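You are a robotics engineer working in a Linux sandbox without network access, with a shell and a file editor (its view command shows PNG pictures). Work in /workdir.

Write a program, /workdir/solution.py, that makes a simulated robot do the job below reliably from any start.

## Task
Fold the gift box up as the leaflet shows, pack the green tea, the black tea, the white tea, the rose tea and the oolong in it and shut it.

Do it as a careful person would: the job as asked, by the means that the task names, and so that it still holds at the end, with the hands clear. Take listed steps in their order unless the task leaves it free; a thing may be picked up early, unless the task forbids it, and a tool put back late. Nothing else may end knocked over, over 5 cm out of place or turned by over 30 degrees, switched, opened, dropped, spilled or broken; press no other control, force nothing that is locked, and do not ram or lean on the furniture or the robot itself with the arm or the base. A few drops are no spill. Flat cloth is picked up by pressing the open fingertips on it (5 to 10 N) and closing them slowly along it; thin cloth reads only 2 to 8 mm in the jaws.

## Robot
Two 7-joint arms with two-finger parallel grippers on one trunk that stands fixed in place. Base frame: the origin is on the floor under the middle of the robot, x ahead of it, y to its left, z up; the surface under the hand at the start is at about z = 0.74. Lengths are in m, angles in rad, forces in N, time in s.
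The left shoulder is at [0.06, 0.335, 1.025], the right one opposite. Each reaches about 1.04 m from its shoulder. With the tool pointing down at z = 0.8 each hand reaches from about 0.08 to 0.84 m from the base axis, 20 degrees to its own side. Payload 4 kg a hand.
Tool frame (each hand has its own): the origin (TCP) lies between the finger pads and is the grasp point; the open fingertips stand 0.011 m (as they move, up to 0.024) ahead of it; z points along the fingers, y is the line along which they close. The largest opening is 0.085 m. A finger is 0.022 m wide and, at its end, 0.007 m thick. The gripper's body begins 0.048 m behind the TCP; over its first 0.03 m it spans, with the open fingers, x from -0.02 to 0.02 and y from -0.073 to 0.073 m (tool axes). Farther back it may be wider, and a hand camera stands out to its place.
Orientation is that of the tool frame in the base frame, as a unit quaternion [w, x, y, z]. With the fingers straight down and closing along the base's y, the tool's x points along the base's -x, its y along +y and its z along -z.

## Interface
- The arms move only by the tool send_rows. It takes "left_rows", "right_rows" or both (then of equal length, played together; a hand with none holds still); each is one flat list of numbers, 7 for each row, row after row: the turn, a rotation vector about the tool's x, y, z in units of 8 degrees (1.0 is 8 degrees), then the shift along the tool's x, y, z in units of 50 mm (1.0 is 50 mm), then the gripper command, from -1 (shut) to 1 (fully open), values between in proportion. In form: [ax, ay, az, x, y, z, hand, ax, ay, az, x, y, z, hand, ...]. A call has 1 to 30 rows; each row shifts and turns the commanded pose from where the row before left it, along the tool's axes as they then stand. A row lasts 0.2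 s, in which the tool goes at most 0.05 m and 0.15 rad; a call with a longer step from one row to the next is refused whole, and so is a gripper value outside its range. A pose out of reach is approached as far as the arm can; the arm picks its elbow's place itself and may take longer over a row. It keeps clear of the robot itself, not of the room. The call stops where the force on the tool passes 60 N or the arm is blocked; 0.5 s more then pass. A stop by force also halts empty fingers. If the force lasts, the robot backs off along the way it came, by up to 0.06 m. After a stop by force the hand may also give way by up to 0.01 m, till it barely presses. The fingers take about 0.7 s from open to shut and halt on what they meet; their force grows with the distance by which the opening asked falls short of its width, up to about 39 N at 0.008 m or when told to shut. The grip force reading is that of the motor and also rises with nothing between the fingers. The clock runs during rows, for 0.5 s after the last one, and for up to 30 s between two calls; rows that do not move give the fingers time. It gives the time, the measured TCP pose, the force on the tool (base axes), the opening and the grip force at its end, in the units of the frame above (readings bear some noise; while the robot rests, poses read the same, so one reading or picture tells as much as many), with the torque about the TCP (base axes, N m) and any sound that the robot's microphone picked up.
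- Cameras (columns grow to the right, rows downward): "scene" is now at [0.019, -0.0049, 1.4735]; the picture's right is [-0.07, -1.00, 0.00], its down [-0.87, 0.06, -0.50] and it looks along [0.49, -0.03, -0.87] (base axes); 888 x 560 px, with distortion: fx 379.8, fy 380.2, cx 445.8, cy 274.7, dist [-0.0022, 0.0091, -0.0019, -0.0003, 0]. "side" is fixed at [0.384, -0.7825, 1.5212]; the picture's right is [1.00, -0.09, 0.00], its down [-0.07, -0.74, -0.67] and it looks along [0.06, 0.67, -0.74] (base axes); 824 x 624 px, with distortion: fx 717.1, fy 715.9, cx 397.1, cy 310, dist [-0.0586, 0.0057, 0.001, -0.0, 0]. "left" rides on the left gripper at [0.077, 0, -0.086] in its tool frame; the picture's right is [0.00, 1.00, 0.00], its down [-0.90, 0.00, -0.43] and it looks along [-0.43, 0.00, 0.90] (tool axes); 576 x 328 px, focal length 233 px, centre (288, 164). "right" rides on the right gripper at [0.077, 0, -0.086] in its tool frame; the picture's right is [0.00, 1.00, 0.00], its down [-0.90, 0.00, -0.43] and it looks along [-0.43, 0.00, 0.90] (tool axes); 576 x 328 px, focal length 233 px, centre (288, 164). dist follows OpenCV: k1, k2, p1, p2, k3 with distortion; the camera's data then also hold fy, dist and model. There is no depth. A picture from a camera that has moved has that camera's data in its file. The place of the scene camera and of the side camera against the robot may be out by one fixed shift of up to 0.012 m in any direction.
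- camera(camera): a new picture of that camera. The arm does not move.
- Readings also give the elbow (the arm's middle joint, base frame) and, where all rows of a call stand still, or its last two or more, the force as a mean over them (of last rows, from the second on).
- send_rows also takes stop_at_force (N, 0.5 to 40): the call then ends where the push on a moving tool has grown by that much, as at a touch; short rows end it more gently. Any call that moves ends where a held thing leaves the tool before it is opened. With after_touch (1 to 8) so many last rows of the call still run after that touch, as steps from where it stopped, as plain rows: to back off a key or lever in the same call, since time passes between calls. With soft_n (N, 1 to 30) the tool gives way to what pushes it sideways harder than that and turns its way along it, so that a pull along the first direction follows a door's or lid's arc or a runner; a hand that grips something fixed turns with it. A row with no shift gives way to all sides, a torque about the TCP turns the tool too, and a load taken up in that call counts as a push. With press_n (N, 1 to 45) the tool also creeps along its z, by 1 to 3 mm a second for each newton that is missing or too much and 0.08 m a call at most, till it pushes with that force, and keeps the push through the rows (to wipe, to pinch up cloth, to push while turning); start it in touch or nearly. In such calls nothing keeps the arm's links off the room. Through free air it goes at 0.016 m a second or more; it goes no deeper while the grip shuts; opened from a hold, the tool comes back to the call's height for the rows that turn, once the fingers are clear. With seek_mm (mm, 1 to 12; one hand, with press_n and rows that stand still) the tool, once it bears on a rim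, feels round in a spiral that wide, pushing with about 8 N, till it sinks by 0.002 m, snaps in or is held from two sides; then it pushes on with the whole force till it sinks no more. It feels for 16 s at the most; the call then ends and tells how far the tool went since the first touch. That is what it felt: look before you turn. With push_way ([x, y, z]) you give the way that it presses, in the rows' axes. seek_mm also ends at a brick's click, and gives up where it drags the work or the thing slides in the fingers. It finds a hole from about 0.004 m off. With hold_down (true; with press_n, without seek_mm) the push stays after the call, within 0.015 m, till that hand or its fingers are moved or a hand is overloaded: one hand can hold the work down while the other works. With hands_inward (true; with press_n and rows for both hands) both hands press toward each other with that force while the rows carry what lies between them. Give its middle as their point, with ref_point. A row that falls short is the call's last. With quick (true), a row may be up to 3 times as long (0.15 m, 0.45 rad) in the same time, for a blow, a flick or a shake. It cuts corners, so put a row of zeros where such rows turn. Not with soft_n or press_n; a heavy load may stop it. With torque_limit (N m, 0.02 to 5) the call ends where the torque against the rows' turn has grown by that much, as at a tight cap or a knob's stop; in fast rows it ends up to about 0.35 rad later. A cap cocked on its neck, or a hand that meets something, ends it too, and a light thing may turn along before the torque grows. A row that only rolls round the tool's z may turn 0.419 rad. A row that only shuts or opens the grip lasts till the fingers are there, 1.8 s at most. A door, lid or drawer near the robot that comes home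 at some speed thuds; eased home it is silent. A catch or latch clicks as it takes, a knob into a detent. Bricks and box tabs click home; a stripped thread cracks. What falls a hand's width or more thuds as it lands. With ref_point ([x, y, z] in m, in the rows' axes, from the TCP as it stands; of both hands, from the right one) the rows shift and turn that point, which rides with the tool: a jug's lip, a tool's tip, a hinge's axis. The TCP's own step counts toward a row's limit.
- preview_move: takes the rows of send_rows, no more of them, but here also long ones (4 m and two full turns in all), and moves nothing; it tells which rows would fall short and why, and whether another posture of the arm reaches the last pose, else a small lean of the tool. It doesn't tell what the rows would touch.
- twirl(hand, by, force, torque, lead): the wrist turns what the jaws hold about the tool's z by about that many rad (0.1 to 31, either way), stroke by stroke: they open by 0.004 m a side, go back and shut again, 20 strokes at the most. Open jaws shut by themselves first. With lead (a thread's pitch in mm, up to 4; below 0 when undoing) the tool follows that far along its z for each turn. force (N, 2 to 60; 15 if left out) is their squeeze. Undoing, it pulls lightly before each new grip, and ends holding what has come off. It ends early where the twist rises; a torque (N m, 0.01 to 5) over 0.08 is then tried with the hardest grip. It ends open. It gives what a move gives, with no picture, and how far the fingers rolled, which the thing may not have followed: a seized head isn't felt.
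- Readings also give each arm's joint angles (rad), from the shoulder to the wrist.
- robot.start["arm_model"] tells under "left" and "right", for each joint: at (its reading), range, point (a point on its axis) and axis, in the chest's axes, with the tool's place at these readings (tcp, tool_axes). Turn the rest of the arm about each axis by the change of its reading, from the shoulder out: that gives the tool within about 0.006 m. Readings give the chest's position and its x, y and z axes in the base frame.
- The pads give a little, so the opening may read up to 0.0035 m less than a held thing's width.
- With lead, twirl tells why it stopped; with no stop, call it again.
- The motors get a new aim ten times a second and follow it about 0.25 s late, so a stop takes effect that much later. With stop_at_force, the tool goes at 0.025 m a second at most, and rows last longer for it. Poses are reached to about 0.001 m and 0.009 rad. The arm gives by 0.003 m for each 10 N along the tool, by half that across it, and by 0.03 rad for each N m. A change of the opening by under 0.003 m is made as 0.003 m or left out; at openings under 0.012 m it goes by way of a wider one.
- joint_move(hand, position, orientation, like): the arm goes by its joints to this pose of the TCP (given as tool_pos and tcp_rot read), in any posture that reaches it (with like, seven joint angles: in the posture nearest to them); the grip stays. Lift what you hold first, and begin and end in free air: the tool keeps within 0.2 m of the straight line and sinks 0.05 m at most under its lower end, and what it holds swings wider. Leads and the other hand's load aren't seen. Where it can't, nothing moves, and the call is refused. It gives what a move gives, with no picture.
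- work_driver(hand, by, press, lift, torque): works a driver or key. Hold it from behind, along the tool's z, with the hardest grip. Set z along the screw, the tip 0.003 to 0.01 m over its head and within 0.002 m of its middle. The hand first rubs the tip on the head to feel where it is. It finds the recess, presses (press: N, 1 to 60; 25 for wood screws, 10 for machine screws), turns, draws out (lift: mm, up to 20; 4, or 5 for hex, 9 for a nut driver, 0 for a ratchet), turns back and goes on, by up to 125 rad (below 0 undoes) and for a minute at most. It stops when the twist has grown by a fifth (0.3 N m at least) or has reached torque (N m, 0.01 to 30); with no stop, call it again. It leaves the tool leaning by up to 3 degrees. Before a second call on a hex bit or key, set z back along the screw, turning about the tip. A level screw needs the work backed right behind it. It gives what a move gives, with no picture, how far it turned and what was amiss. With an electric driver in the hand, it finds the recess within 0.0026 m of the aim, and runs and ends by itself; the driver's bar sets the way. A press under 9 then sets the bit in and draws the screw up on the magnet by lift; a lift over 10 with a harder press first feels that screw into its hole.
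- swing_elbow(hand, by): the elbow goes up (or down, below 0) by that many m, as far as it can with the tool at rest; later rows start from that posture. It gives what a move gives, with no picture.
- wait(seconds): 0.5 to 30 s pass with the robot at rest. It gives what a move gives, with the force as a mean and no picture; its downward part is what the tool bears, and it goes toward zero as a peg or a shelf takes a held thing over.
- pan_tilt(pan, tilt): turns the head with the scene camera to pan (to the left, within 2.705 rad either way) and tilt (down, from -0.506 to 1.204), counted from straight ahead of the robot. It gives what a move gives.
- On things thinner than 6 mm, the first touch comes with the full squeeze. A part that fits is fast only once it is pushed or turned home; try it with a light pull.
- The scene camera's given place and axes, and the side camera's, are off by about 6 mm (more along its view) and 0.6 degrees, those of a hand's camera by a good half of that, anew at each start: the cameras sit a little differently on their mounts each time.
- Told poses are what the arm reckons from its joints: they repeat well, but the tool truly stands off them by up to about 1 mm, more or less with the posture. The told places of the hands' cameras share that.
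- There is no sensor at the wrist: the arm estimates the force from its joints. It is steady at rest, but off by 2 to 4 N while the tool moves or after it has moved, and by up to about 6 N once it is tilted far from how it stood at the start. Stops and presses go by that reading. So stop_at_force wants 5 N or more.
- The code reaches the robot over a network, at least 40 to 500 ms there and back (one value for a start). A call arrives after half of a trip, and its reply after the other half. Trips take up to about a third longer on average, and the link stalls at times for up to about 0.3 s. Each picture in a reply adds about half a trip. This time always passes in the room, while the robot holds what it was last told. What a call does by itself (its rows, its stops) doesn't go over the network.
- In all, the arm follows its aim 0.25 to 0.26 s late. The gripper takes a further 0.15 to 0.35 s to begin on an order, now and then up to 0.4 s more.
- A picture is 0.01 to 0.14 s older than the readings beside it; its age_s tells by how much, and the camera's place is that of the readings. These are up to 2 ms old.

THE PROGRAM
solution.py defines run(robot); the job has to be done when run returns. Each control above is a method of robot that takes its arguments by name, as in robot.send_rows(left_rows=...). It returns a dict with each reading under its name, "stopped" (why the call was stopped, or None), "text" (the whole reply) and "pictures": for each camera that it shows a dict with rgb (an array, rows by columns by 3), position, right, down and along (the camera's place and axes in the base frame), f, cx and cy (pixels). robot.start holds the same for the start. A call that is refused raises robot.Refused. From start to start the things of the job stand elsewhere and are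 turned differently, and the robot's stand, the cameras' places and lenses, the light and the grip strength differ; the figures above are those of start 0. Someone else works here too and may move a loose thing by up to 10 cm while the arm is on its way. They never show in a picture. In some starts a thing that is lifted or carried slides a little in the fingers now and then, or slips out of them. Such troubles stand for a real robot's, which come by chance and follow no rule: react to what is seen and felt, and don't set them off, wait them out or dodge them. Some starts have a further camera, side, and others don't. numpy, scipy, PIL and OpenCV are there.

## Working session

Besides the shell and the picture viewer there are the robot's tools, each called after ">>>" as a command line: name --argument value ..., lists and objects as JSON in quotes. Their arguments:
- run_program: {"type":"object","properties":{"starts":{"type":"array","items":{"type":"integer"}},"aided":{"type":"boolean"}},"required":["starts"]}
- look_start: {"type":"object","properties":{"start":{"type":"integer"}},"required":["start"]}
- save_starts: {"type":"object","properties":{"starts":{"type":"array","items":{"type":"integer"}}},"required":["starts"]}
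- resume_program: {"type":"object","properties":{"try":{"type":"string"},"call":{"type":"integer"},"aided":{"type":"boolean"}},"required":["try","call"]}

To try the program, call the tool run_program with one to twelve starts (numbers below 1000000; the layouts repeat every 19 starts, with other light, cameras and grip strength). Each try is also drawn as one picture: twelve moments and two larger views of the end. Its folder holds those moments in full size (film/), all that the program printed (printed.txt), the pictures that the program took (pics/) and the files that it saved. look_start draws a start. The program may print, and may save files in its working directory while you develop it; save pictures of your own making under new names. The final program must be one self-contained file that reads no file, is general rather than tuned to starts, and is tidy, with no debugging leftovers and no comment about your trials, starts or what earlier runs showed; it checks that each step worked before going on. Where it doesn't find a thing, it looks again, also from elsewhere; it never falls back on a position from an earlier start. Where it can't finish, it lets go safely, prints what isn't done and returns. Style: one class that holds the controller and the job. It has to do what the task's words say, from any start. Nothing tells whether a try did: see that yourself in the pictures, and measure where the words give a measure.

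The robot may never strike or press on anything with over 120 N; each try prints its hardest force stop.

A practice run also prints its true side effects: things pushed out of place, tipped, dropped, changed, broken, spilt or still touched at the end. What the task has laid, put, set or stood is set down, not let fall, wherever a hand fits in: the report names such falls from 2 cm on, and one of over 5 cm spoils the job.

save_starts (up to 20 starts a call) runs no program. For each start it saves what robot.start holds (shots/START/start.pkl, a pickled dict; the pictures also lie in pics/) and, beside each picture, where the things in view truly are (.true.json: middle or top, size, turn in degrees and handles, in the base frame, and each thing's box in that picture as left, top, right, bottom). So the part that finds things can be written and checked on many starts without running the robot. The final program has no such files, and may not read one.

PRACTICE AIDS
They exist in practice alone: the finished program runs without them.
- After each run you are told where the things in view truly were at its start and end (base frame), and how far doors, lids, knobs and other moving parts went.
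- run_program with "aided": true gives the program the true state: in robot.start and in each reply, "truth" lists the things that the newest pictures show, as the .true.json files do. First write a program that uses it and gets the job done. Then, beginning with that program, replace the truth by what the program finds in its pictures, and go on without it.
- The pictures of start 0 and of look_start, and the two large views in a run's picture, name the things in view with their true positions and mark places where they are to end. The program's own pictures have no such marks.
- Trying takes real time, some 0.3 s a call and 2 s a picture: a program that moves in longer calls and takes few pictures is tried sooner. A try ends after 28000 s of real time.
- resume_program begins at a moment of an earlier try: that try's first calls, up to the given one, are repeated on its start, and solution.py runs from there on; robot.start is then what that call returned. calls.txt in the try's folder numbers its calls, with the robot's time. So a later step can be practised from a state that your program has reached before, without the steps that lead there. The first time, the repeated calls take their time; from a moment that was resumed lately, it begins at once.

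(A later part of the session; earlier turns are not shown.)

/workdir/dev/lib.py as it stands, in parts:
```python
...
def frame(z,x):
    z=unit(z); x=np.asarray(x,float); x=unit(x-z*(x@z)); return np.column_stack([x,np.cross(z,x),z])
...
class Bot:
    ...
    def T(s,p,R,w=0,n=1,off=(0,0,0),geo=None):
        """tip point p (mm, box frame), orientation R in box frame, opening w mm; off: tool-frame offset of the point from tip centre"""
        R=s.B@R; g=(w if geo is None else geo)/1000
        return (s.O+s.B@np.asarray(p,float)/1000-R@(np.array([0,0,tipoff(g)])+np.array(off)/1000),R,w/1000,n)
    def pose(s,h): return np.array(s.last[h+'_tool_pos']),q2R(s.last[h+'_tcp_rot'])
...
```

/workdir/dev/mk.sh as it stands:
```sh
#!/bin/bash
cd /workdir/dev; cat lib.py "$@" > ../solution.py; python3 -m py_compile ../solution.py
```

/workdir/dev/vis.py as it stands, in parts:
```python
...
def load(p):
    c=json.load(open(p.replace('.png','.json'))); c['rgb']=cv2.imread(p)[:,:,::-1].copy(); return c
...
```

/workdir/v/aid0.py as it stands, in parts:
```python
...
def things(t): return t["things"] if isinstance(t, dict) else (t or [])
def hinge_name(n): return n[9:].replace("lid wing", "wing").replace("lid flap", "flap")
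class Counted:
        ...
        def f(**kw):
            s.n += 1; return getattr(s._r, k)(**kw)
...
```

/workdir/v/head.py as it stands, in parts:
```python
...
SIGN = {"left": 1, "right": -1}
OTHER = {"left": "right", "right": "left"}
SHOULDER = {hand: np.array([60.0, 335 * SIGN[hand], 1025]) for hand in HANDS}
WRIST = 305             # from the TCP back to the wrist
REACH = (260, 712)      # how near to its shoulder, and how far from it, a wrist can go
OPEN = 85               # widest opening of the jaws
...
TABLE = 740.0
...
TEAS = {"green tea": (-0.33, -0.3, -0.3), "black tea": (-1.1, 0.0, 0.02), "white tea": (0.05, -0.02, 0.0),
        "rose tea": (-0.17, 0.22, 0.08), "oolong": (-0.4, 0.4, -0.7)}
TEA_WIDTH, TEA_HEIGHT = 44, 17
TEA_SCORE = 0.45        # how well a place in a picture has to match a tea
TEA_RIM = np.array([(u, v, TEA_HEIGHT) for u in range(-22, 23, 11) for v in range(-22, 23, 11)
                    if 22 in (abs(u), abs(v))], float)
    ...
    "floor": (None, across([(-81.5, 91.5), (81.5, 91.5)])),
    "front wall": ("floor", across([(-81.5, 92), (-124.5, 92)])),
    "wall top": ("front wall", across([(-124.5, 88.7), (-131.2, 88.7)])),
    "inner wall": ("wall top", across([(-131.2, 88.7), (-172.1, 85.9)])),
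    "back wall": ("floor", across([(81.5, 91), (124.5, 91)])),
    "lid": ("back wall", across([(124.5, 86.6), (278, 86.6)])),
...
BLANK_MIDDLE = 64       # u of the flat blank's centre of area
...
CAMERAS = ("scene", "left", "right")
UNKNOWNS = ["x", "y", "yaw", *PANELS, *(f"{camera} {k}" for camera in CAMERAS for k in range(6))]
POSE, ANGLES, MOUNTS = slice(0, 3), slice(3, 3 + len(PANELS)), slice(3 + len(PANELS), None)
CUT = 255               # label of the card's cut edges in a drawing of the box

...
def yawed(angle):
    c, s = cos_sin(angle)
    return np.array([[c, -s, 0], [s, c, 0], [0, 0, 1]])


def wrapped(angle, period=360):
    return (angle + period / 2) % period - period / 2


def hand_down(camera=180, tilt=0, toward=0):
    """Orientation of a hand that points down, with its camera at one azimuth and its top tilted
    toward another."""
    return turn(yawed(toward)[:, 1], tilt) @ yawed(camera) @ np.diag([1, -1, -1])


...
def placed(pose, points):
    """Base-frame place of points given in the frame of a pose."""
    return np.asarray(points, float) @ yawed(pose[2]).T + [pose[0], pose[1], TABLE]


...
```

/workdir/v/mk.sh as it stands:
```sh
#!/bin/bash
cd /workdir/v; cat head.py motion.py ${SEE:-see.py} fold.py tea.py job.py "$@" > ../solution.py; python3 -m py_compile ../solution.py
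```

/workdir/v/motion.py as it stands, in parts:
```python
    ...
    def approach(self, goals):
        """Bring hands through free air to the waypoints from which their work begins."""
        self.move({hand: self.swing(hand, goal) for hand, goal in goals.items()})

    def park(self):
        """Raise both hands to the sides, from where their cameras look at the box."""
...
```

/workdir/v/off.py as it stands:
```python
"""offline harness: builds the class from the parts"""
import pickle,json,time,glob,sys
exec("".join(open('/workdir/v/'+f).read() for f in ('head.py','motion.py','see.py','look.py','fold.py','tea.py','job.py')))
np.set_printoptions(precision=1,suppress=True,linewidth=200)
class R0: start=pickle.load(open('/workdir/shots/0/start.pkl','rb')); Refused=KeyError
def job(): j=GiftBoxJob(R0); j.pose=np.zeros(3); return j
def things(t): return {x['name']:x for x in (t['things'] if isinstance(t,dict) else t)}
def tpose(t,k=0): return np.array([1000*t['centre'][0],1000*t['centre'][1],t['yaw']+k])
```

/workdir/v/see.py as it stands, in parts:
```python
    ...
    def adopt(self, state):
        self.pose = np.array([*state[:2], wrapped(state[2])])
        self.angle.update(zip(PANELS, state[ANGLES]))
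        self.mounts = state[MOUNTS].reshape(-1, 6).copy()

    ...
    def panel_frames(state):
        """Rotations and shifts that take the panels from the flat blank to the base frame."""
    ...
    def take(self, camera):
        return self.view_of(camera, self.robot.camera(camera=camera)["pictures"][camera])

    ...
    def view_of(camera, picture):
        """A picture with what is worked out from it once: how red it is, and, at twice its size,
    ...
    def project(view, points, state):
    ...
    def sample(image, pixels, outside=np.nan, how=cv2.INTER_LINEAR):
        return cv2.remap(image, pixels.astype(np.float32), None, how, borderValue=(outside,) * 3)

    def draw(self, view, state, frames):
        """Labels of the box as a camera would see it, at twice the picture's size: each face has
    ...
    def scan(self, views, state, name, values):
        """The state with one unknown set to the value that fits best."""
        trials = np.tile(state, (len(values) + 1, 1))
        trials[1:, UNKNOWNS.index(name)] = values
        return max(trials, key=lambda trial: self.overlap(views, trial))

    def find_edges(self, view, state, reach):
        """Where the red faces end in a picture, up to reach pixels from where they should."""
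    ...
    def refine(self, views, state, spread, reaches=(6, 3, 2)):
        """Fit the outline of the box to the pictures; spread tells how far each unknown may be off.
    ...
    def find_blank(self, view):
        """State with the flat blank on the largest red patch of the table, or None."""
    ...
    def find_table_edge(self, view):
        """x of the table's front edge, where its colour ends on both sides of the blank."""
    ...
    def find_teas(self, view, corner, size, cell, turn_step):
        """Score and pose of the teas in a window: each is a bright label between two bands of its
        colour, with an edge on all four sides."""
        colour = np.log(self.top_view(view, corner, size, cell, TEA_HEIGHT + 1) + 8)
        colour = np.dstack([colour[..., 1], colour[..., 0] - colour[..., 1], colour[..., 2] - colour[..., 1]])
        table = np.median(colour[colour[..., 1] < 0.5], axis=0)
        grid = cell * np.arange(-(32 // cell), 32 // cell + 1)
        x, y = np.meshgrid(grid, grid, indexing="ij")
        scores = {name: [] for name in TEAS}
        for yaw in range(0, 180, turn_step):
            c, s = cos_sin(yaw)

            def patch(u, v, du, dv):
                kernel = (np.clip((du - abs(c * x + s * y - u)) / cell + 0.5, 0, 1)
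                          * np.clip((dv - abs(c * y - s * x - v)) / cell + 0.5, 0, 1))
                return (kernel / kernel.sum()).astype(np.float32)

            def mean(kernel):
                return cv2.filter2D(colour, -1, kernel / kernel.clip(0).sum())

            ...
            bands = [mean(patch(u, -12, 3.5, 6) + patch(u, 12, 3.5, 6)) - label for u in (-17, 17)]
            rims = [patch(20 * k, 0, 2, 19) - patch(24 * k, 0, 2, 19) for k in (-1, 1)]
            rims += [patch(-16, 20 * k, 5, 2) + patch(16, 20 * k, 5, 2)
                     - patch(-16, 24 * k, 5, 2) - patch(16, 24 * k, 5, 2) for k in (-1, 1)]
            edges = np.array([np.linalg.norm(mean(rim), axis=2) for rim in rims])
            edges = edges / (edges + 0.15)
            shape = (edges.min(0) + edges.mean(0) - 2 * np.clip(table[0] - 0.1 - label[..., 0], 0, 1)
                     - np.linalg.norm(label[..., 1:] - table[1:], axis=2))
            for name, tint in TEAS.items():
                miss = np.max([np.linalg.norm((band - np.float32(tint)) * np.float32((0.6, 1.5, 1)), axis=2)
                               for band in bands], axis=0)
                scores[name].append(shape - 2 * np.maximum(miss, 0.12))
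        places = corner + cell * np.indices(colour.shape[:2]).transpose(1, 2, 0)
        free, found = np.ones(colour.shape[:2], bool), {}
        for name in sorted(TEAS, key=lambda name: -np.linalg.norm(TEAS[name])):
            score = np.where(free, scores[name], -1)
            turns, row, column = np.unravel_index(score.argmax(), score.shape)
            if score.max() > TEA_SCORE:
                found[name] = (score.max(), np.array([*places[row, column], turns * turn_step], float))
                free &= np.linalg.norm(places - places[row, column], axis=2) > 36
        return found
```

```bash
cd /workdir/v; python3 - <<'E'
s=open('see.py').read()
i=s.index('        places = corner + cell * np.indices')
s=s[:i]+'''        places = corner + cell * np.indices(colour.shape[:2]).transpose(1, 2, 0)
        scores, found = np.array(scores), {}
        for _ in TEAS:
            turns, kind, row, column = np.unravel_index(scores.argmax(), scores.shape)
            name = list(TEAS)[kind]
            if scores.max() > 0.72 - 0.7 * np.linalg.norm(np.multiply(TEAS[name], TINT_WEIGHT)):
                found[name] = np.array([*places[row, column], turns * turn_step], float)
                scores[:, :, np.linalg.norm(places - places[row, column], axis=2) < 36] = -9
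            scores[:, kind] = -9
        return found
'''
s=s.replace("scores = {name: [] for name in TEAS}","scores = []")
a=s.index("            for name, tint in TEAS.items():"); b=s.index("        places = corner")
s=s[:a]+'''            misses = [np.linalg.norm((bands - np.float32(tint)) * TINT_WEIGHT, axis=3).max(0)
                      for tint in TEAS.values()]
            scores.append(shape - 2 * np.maximum(misses, 0.12))
'''+s[b:]
s=s.replace('"""Score and pose of the teas in a window','"""Poses of the teas in a window of the table')
s=s.replace("np.multiply(TEAS[name], TINT_WEIGHT)","TEAS[name] * TINT_WEIGHT")
open('see.py','w').write(s)
h=open('head.py').read()
h=h.replace('TEA_SCORE = 0.45        # how well a place in a picture has to match a tea\n','')
h=h.replace('TEA_WIDTH, TEA_HEIGHT = 44, 17\n','TINT_WEIGHT = np.float32((0.6, 1.5, 1))\nTEA_WIDTH, TEA_HEIGHT = 44, 17\n')
h=h.replace('CUT = 255 ','MOUNT_PLAY = np.array([0.6] * 3 + [8, 8, 12] + ([0.35] * 3 + [3.5] * 3) * 2)\nCUT = 255 ')
open('head.py','w').write(h)
E
cat > look.py <<'E'
    # ------------------------------------------------------------------ looking

    def spread(self, place, panels=(), mounts=0):
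        """How far each unknown may be off: the box's place, the panels just folded, the mounts."""
        angles = [10 if name in panels else 1.5 if abs(angle) > 5 else 0.3 for name, angle in self.angle.items()]
        return np.concatenate([(place, place, place / 3), angles, mounts * MOUNT_PLAY])

    def view_from_above(self, hand, x, y, camera):
        """Picture of the table round a point, taken by a hand from as near over it as it gets."""
        place, rot = np.array([x, y, TABLE + 215]) + 30 * yawed(camera)[:, 0], hand_down(camera)
        while np.linalg.norm(place - WRIST * rot[:, 2] - SHOULDER[hand]) > REACH[1]:
            place[:2] += (SHOULDER[hand] - place)[:2] / 100
        self.approach({hand: (place, rot, OPEN, 1), OTHER[hand]: self.parked(OTHER[hand])})
        return self.take(hand)

    def fit_mounts(self, views):
        state = self.state()
        above = [view for view in views if view.index]
        for name, reach in (("x", 30), ("y", 30), ("yaw", 5)):
            state = self.scan(above, state, name, np.linspace(-reach, reach, 21) + state[UNKNOWNS.index(name)])
        state, share = self.refine(views, state, self.spread(20, mounts=1), (16, 10, 6, 3, 2, 2))
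        if share > 0.6:
            self.adopt(state)
        return share > 0.6

    def calibrate(self):
        """Look at the flat blank from several sides, to tell its place from how the cameras sit."""
        for _ in range(3):
            middle = placed(self.pose, (BLANK_MIDDLE, 0, 0))[:2]
            views = [self.view_from_above(hand, *middle, 180 + SIGN[hand] * aside)
                     for hand in HANDS for aside in (10, 110)]
            self.park()
            if self.fit_mounts(views + [self.take(camera) for camera in CAMERAS]):
                return
            self.search_blank()
        raise RuntimeError("the blank does not look as it should")

    def search_blank(self):
        for pan in (0, 0.5, -0.5):
            self.robot.pan_tilt(pan=pan, tilt=HEAD_TILT)
            state = self.find_blank(self.take("scene"))
            if pan:
                self.robot.pan_tilt(pan=0, tilt=HEAD_TILT)
            if state is not None:
                return self.adopt(state)
        raise RuntimeError("the blank is not in view")

    def survey(self):
        self.park()
        self.search_blank()
        self.calibrate()
        view = self.take("scene")
        self.table_edge = self.find_table_edge(view)
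        self.spot_teas(view)

    def spot_teas(self, view):
        """Note where the teas in a picture lie; those that it does not show keep their places."""
        front = self.table_edge - 10
        self.teas.update(self.find_teas(view, (front, -540), (760 - front, 1080), 3, 15))

    def fit_box(self, views, panels):
        """Fit the box to pictures, given the panels that may have turned; it is sought in ever
        wider bounds till the pictures bear it out."""
        fits = []
        for reach in (0, 30, 150):
            state = self.state()
            for scale in (1, 1 / 3):
                for name, span in (("x", reach), ("y", reach), ("yaw", reach / 3)) if reach else ():
                    values = state[UNKNOWNS.index(name)] + scale * np.linspace(-span, span, 21)
                    state = self.scan(views, state, name, values)
                for name in panels:
                    state = self.scan(views, state, name, np.arange(0, 135, 6))
            fits.append(self.refine(views, state, self.spread(5, panels)))
            if fits[-1][1] > 0.75:
                break
        state, share = max(fits, key=lambda fit: fit[1])
        self.adopt(state)
        return share

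    def look(self, panels=()):
        """Park the hands and see how the box and the teas stand."""
        self.park()
        views = [self.take(camera) for camera in CAMERAS]
        self.fit_box(views, panels)
        self.spot_teas(views[0])

    def begin(self, goals):
        """Bring the hands to where their work begins, and see that the box is still in its place."""
        self.approach(goals)
        views = [self.take(hand) for hand in goals]
        state, share = self.refine(views, self.state(), self.spread(3))
        if share < 0.3 or np.linalg.norm((state[POSE] - self.pose) * (1, 1, 3)) > 5:
            raise RuntimeError("the box has moved")

    def sight_tea(self, hand, name, frame):
        """The frame of a grip, put right by what the hand sees just over the tea."""
        found = self.find_teas(self.take(hand), np.subtract(frame[:2], 75), (150, 150), 1.5, 5)
        for tea in found.values():
            if np.linalg.norm(tea[:2] - frame[:2]) < 15:
                return (*tea[:2], frame[2] + wrapped(tea[2] - frame[2], 90))
        del self.teas[name]
        raise RuntimeError(f"the {name} is no longer there")

    def search_tea(self, name):
        """Look for a tea with the hands' cameras, over the box and on both sides of it."""
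        for hand, x, y in (("right", *self.pose[:2]), ("left", 350, 250), ("right", 350, -300),
                           ("left", 600, 200), ("right", 600, -250)):
            view = self.view_from_above(hand, x, y, 180 + 90 * SIGN[hand])
            found = self.find_teas(view, (x - 200, y - 200), (400, 400), 2, 15)
            if name in found:
                self.teas[name] = found[name]
                return
        raise RuntimeError(f"the {name} is nowhere to be seen")

E
sed -i 's/see.py} fold.py/see.py} look.py fold.py/' mk.sh
sed -i 's/^BOX_Y = /HEAD_TILT = 1.05        # rad; shows the whole table\nBOX_Y = /' head.py
cat > t6.py <<'E'
from off import *
for i in range(19):
    j=job(); st=pickle.load(open(f'../shots/{i}/start.pkl','rb')); v=j.view_of('scene',st['pictures']['scene']); T=things(json.load(open(f'../shots/{i}/pics/000_scene.true.json')))
    j.table_edge=j.find_table_edge(v); j.spot_teas(v); b=j.teas
    d={n:(b[n]-tpose(T[n])) for n in b if n in T}; m=np.median([x[:2] for x in d.values()],0)
    print(i,' '.join(f"{np.linalg.norm(d[n][:2]-m):.0f}/{wrapped(d[n][2],90):.0f}" if n in d else '--' for n in TEAS),end=' | ')
print()
for s in (17,8,13,2,12):
    d=pickle.load(open(f'../runs/065_start{s}/data.pkl','rb')); j=job(); T=things(d[0]['truth'])
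    V=[j.view_of(v['cam'],v['pic']) for v in d]
    j.adopt(j.find_blank(V[0])); e0=j.pose-tpose(T['gift box'],90); t0=time.time()
    ok=j.fit_mounts([V[0]]+[V[k] for k,v in enumerate(d) if v['tag'].startswith('survey')])
    print(s,ok,e0,j.pose-tpose(T['gift box'],90),f'{time.time()-t0:.1f}s',j.mounts.ravel(),np.array(list(j.angle.values())).round(1).max())
    j.table_edge=j.find_table_edge(V[0]); j.spot_teas(V[0]); print('  scene',[np.r_[(j.teas[n]-tpose(T[n]))[:2],wrapped((j.teas[n]-tpose(T[n]))[2],90)].round().astype(int).tolist() for n in j.teas])
    o=[]
    for k,v in enumerate(d):
        if v['tag'] in TEAS:
            t=tpose(T[v['tag']]); f=j.find_teas(V[k],t[:2]-75+[2,-3],(150,150),1.5,5); g=f.get(v['tag'])
            o.append(None if g is None else (np.r_[(g-t)[:2],wrapped((g-t)[2],90)].round(1).tolist(),len(f)))
    print('  hand',o)
    if s==8: pickle.dump(j.mounts,open('/tmp/m8.pkl','wb'))
E
python3 t6.py
```

```text
0 1/-7 5/5 5/-1 5/2 8/0 | 1 3/4 0/-5 0/-3 13/4 17/0 | 2 2/-3 0/0 2/-2 3/5 1/-5 | 3 3/-4 5/0 5/2 2/-7 4/3 | 4 3/3 4/2 2/-5 7/7 9/-2 | 5 0/8 4/13 3/1 9/-3 10/2 | 6 2/2 4/3 0/-6 3/0 7/8 | 7 4/-1 1/-10 4/7 3/-7 3/-5 | 8 2/0 2/-9 1/0 0/6 4/-8 | 9 6/-7 0/5 5/-2 8/-6 3/4 | 10 1/-2 2/7 2/4 3/-2 1/-4 | 11 2/4 0/2 3/-6 6/1 5/6 | 12 1/-3 4/0 1/4 0/-1 3/-6 | 13 1/6 2/-6 4/4 -- 8/6 | 14 4/-4 3/-2 4/1 5/-4 5/3 | 15 2/-8 1/1 1/5 6/6 5/-3 | 16 3/8 4/5 0/-7 6/-2 6/5 | 17 0/-3 8/20 1/3 8/7 6/1 | 18 0/2 9/10 2/-1 8/-8 3/4 | 
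17 True [-9.7 -6.4  0. ] [-0.5  0.5 -0.4] 0.4s [ 0.   0.2  0.1  3.8  6.2  4.1  0.1 -0.5 -0.  -0.3  0.1 -1.1  0.1  0.  -0.3  1.7 -0.2 -1.1] 0.0
  scene [[-2, 2, 1], [-1, -1, -3], [0, -1, 3], [-8, -1, -10], [-3, 1, 7]]
  hand [([0.5, 0.0, -3.0], 2), ([2.0, 0.0, 0.0], 1), ([0.5, -1.5, -2.0], 1), ([-1.0, 3.0, 2.0], 1), ([-2.5, 3.0, 6.0], 1)]
8 True [-6.7  8.   0. ] [-0.8  1.  -0.4] 0.4s [-0.  -0.2  0.1 -4.4  3.4 -1.4  0.2  0.2  0.   0.9 -3.2  5.3  0.2 -0.3 -0.  -2.5  2.  -2.6] -0.0
  scene [[-2, 1, 0], [-5, 3, -9], [-1, -2, 0], [0, 2, 6], [-2, 2, -8]]
  hand [([-1.0, 0.0, 0.0], 1), ([-1.0, -3.0, 1.0], 2), ([-1.0, 0.0, 0.0], 1), ([-1.0, 1.5, 1.0], 1), ([-1.0, 1.5, 2.0], 2)]
13 True [20.7  0.6 -1. ] [ 0.9 -0.9 -0.6] 0.4s [ 0.3 -0.1 -0.3  1.  -9.8 -3.8  0.2 -0.3  0.1 -0.8 -2.7  1.6  0.2 -0.2 -0.  -3.   2.8 -8. ] 0.1
  scene [[3, 0, 4], [-4, -3, -6], [1, -1, 6], [-3, -2, 6], [-2, 1, 5]]
  hand [([2.0, -1.5, 1.0], 1), ([2.0, -4.5, 4.0], 2), ([2.0, -1.5, -1.0], 1), ([2.0, 0.0, 0.0], 1), ([0.5, 3.0, 1.0], 2)]
2 True [  3.4 -13.2   1. ] [ 0.7 -0.3  0.1] 0.4s [ 0.3  0.4  0.3  5.   3.3 -7.5 -0.1 -0.  -0.1  0.4  2.7 -3.6 -0.  -0.2  0.  -3.7  4.3  8.7] 0.1
  scene [[-1, -1, -2], [0, -2, 0], [0, 0, -5], [0, 0, 5], [-3, -3, -3]]
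  hand [([2.0, -1.5, 2.0], 1), ([0.5, 0.0, 0.0], 1), ([2.0, 0.0, -2.0], 1), ([0.5, 1.5, 0.0], 3), ([0.5, 0.0, 0.0], 2)]
12 True [-1.2  3.3  0. ] [ 0.8 -0.5 -0.3] 0.4s [-0.1 -0.3 -0.   0.4 -0.3  1.4 -0.2 -0.2 -0.1 -0.4 -2.7  5.   0.1 -0.1 -0.   2.6  4.1  0.1] -0.0
  scene [[1, -3, 0], [0, -2, 4], [1, 0, -3], [1, 1, -1], [0, 0, -6]]
  hand [([2.0, -1.5, 2.0], 1), ([0.5, 0.0, 0.0], 1), ([2.0, -1.5, -1.0], 1), ([2.0, 0.0, -1.0], 1), ([0.5, 0.0, -1.0], 2)]
```

```bash
cd /workdir/v; cat > t7.py <<'E'
from off import *
rows=[]; S=[]
for s in (17,8,13,2,12):
    d=pickle.load(open(f'../runs/065_start{s}/data.pkl','rb')); j=job(); T=things(d[0]['truth'])
    V=[j.view_of(v['cam'],v['pic']) for v in d]
    j.adopt(j.find_blank(V[0])); j.fit_mounts([V[0]]+[V[k] for k,v in enumerate(d) if v['tag'].startswith('survey')]); r=[]
    for k,v in enumerate(d):
        if v['tag'] in TEAS:
            t=tpose(T[v['tag']]); g=np.arange(-40,40,.5); U,W=np.meshgrid(g,g,indexing='ij')
            im=j.sample(V[k].rgb,j.project(V[k],placed(t,np.stack([U,W,0*U+17],-1)),j.state()),0).astype(np.uint8).copy()
            for a in (36,124):
                for b in (36,124): cv2.circle(im,(a,b),1,(255,0,0))
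            r.append(im); S.append((v['tag'],v['cam'],v['pic'],j.mounts,t))
    rows.append(np.hstack(r))
pickle.dump(S,open('/tmp/teas.pkl','wb'))
cv2.imwrite('/tmp/m.png',np.vstack(rows[:4])[:,:,::-1])
E
python3 t7.py
```

```text
(no output)
```

View /tmp/m.png

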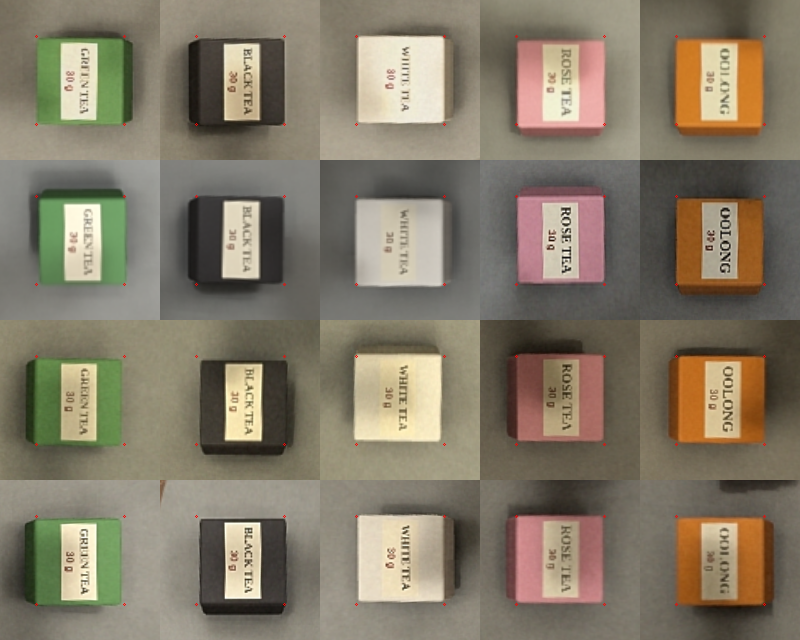

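```bash
cd /workdir/v; cat >> see.py <<'E'

    def fit_tea(self, view, tea):
        """The pose of a tea made exact by the edges of its top and of its label."""
        along, steps = np.linspace(-0.8, 0.8, 7), np.arange(-6, 6.1, 0.75)
        probes = np.array([[[(k * (du + side), a * dv, TEA_HEIGHT) for a in along] for side in (-1, 1)]
                           for du, dv in ((22, 22), (9, 19)) for k in (-1, 1)]
                          + [[[(a * du, k * (dv + side), TEA_HEIGHT) for a in along] for side in (-1, 1)]
                             for du, dv in ((22, 22), (9, 19)) for k in (-1, 1)])
        trials = [tea + (x, y, yaw) for x in steps for y in steps for yaw in range(-8, 9, 2)]
        points = np.array([placed(trial, probes.reshape(-1, 3)) for trial in trials])
        colour = np.log(self.sample(view.rgb, self.project(view, points, self.state()), 0) + 8)
        inner, outer = colour.reshape(len(trials), *probes.shape).mean(3).transpose(2, 0, 1, 3)
        return trials[np.sqrt(np.linalg.norm(inner - outer, axis=2)).sum(1).argmax()]

E
cat > t8.py <<'E'
from off import *
j=job(); o=[]
for n,c,p,m,t in pickle.load(open('/tmp/teas.pkl','rb')):
    j.mounts=m; v=j.view_of(c,p); t0=time.time(); g=j.find_teas(v,t[:2]-75+[2,-3],(150,150),2,10)[n]; g=j.fit_tea(v,g)
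    o.append(np.r_[(g-t)[:2],wrapped((g-t)[2],90)])
print(np.array(o).reshape(5,15),time.time()-t0)
E
python3 t8.py
python3 - <<'E'
s=open('/workdir/v/look.py').read()
s=s.replace('''        found = self.find_teas(self.take(hand), np.subtract(frame[:2], 75), (150, 150), 1.5, 5)
        for tea in found.values():
            if np.linalg.norm(tea[:2] - frame[:2]) < 15:
                return''','''        view = self.take(hand)
        for tea in self.find_teas(view, np.subtract(frame[:2], 75), (150, 150), 2, 10).values():
            if np.linalg.norm(tea[:2] - frame[:2]) < 15:
                tea = self.fit_tea(view, tea)
                return''')
open('/workdir/v/look.py','w').write(s)
E
```

```text
[[-0.2  0.8 -1.   1.   0.8  0.   0.2 -0.5  0.  -0.2  1.2  0.  -0.2  1.   0. ]
 [-1.   0.8  0.   0.2  0.5 -1.  -0.2  0.8 -1.  -0.2  0.   1.  -0.2  0.5  0. ]
 [ 1.  -0.5  0.   1.  -1.8  0.   2.2 -0.5  0.   1.  -0.8  0.   0.5 -1.   0. ]
 [ 0.8 -0.5  1.   1.   0.   1.   0.2  2.2 -2.   0.2  0.  -1.   0.2 -0.8  0. ]
 [ 1.  -1.2  0.   1.  -0.2  1.   1.8  0.   0.   1.5 -1.5  0.   1.  -0.2  0. ]] 0.22246313095092773
```

```bash
cd /workdir/v; cat >> off.py <<'E'

SHORT = {"front wall": "A", "wall top": "B", "inner wall": "C", "back wall": "D", "lid": "E", "flap": "F"}
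def short(n): return SHORT.get(n) or "".join(w[0] for w in n.split())
def hinge_name(n): return n[9:].replace("lid wing", "wing").replace("lid flap", "flap")
def load(run):
    d=pickle.load(open(f'/workdir/runs/{run}/data.pkl','rb')); f=sorted(x for x in glob.glob(f'/workdir/runs/{run}/pics/*.png') if not x.split('/')[-1].startswith('000'))
    f=f[-len(d):] if len(f)>len(d) else f
    for v,x in zip(d,f): assert v['cam'] in x.split('/')[-1],(v['cam'],x); v['file']=x
    return d
def view(j,v): return j.view_of(v['cam'],dict(v['pic'],rgb=cv2.imread(v['file'])[:,:,::-1]))
def overlay(j,v,state=None,z=1):
    state=j.state() if state is None else state
    im=cv2.resize(v.rgb.astype(np.uint8),None,fx=2,fy=2,interpolation=cv2.INTER_CUBIC); L=j.draw(v,state,j.panel_frames(state)); m=((L>0)&(L<255)).astype(np.uint8)
    e=cv2.morphologyEx(L,cv2.MORPH_GRADIENT,np.ones((2,2)))>0; im2=im.copy(); im2[e]=(0,255,255)
    ys,xs=np.nonzero(L); a,b,c,d=max(ys.min()-15,0),ys.max()+15,max(xs.min()-15,0),xs.max()+15
    return im[a:b,c:d],im2[a:b,c:d]
def sheet(ims,cols,out='/tmp/m.png'):
    H=max(i.shape[0] for i in ims); W=max(i.shape[1] for i in ims); R=-(-len(ims)//cols); S=np.zeros((R*H,cols*W,3),np.uint8)
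    for k,i in enumerate(ims): S[k//cols*H:k//cols*H+i.shape[0],k%cols*W:k%cols*W+i.shape[1]]=i
    cv2.imwrite(out,S[:,:,::-1])
E
cat > t9.py <<'E'
from off import *
d=load('066_start8'); j=job(); j.mounts=pickle.load(open('/tmp/m8.pkl','rb')); j.table_edge=200
j.pose=np.array([355,21,-6.]); k=0
P={39:[],56:['right side'],72:['left side'],93:['left side','left front ear','left back ear'],113:['right side','right front ear','right back ear']}
while k<len(d):
    v=d[k]
    if v['tag']=='park' and v['cam']=='scene' and d[k+1]['cam']=='left':
        V=[view(j,x) for x in d[k:k+3]]; T={}
        for x in d[k:k+3]: T.update(things(x['truth']))
        n=d[k+2]['n']; pan=P.get(n,['front wall','wall top','inner wall'] if n>113 else []); t0=time.time(); q=j.fit_box(V,pan)
        A={hinge_name(a):t['now'] for a,t in T.items() if 'now' in t}
        print(n,f'q{q:.2f} {time.time()-t0:.1f}s',j.pose-tpose(T['gift box'],90),' '.join(f"{short(a)}={x:.0f}/{A.get(a,np.nan):.0f}" for a,x in j.angle.items() if abs(x)>1.5 or A.get(a,0)>2))
        if n==135: sheet([i for w in V for i in overlay(j,w)],2)
        k+=3
    else:
        if v['tag']=='begin':
            s,q=j.refine([view(j,v)],j.state(),j.spread(3)); print('    begin',f'q{q:.2f}',s[:3]-j.pose,'due',j.find_edges(view(j,v),s,2).due)
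        k+=1
E
python3 t9.py
```

```text
5 q0.99 0.0s [-0.5  1.  -0.5] 
19 q0.99 0.0s [-0.5  1.  -0.5] 
    begin q0.70 [-0.   1.6 -0.1] due 150
29 q0.98 0.4s [-0.8  0.9 -0.2] 
    begin q0.70 [-0.   1.1 -0. ] due 151
39 q0.97 0.0s [-0.6  0.9  0.2] 
    begin q0.64 [1.8 0.3 0.1] due 123
56 q0.97 0.2s [-1.2  0.3  0.1] rs=77/78
    begin q0.65 [1.4 0.4 0. ] due 121
72 q0.94 0.2s [-1.1  0.1  0.2] ls=76/78 rs=77/78
    begin q0.64 [ 0.7  0.4 -0. ] due 109
93 q0.93 0.4s [-1.1  0.4  0.4] ls=77/78 lfe=92/94 lbe=89/92 rs=77/78
    begin q0.54 [0.9 0.3 0.2] due 92
113 q0.93 0.4s [-0.2  0.6  0.1] ls=76/78 lfe=92/94 lbe=90/92 rs=78/78 rfe=90/92 rbe=91/92
    begin q0.67 [-0.2 -0.4 -0. ] due 123
135 q0.86 0.4s [-0.5  0.4  0.1] A=31/nan C=6/nan ls=76/78 lfe=92/94 lbe=90/92 rs=77/78 rfe=90/92 rbe=91/92
    begin q0.45 [ 0.6 -0.3  0.1] due 123
157 q0.88 0.4s [-0.1  0.8 -0.1] A=33/nan B=2/nan C=8/nan ls=76/78 lfe=92/94 lbe=90/92 rs=77/78 rfe=90/92 rbe=91/92
    begin q0.43 [ 0.8 -0.4  0.1] due 119
179 q0.87 0.4s [-0.2  1.1 -0.4] A=34/nan B=2/nan C=10/nan ls=76/78 lfe=92/94 lbe=89/92 rs=77/78 rfe=90/92 rbe=91/92
```

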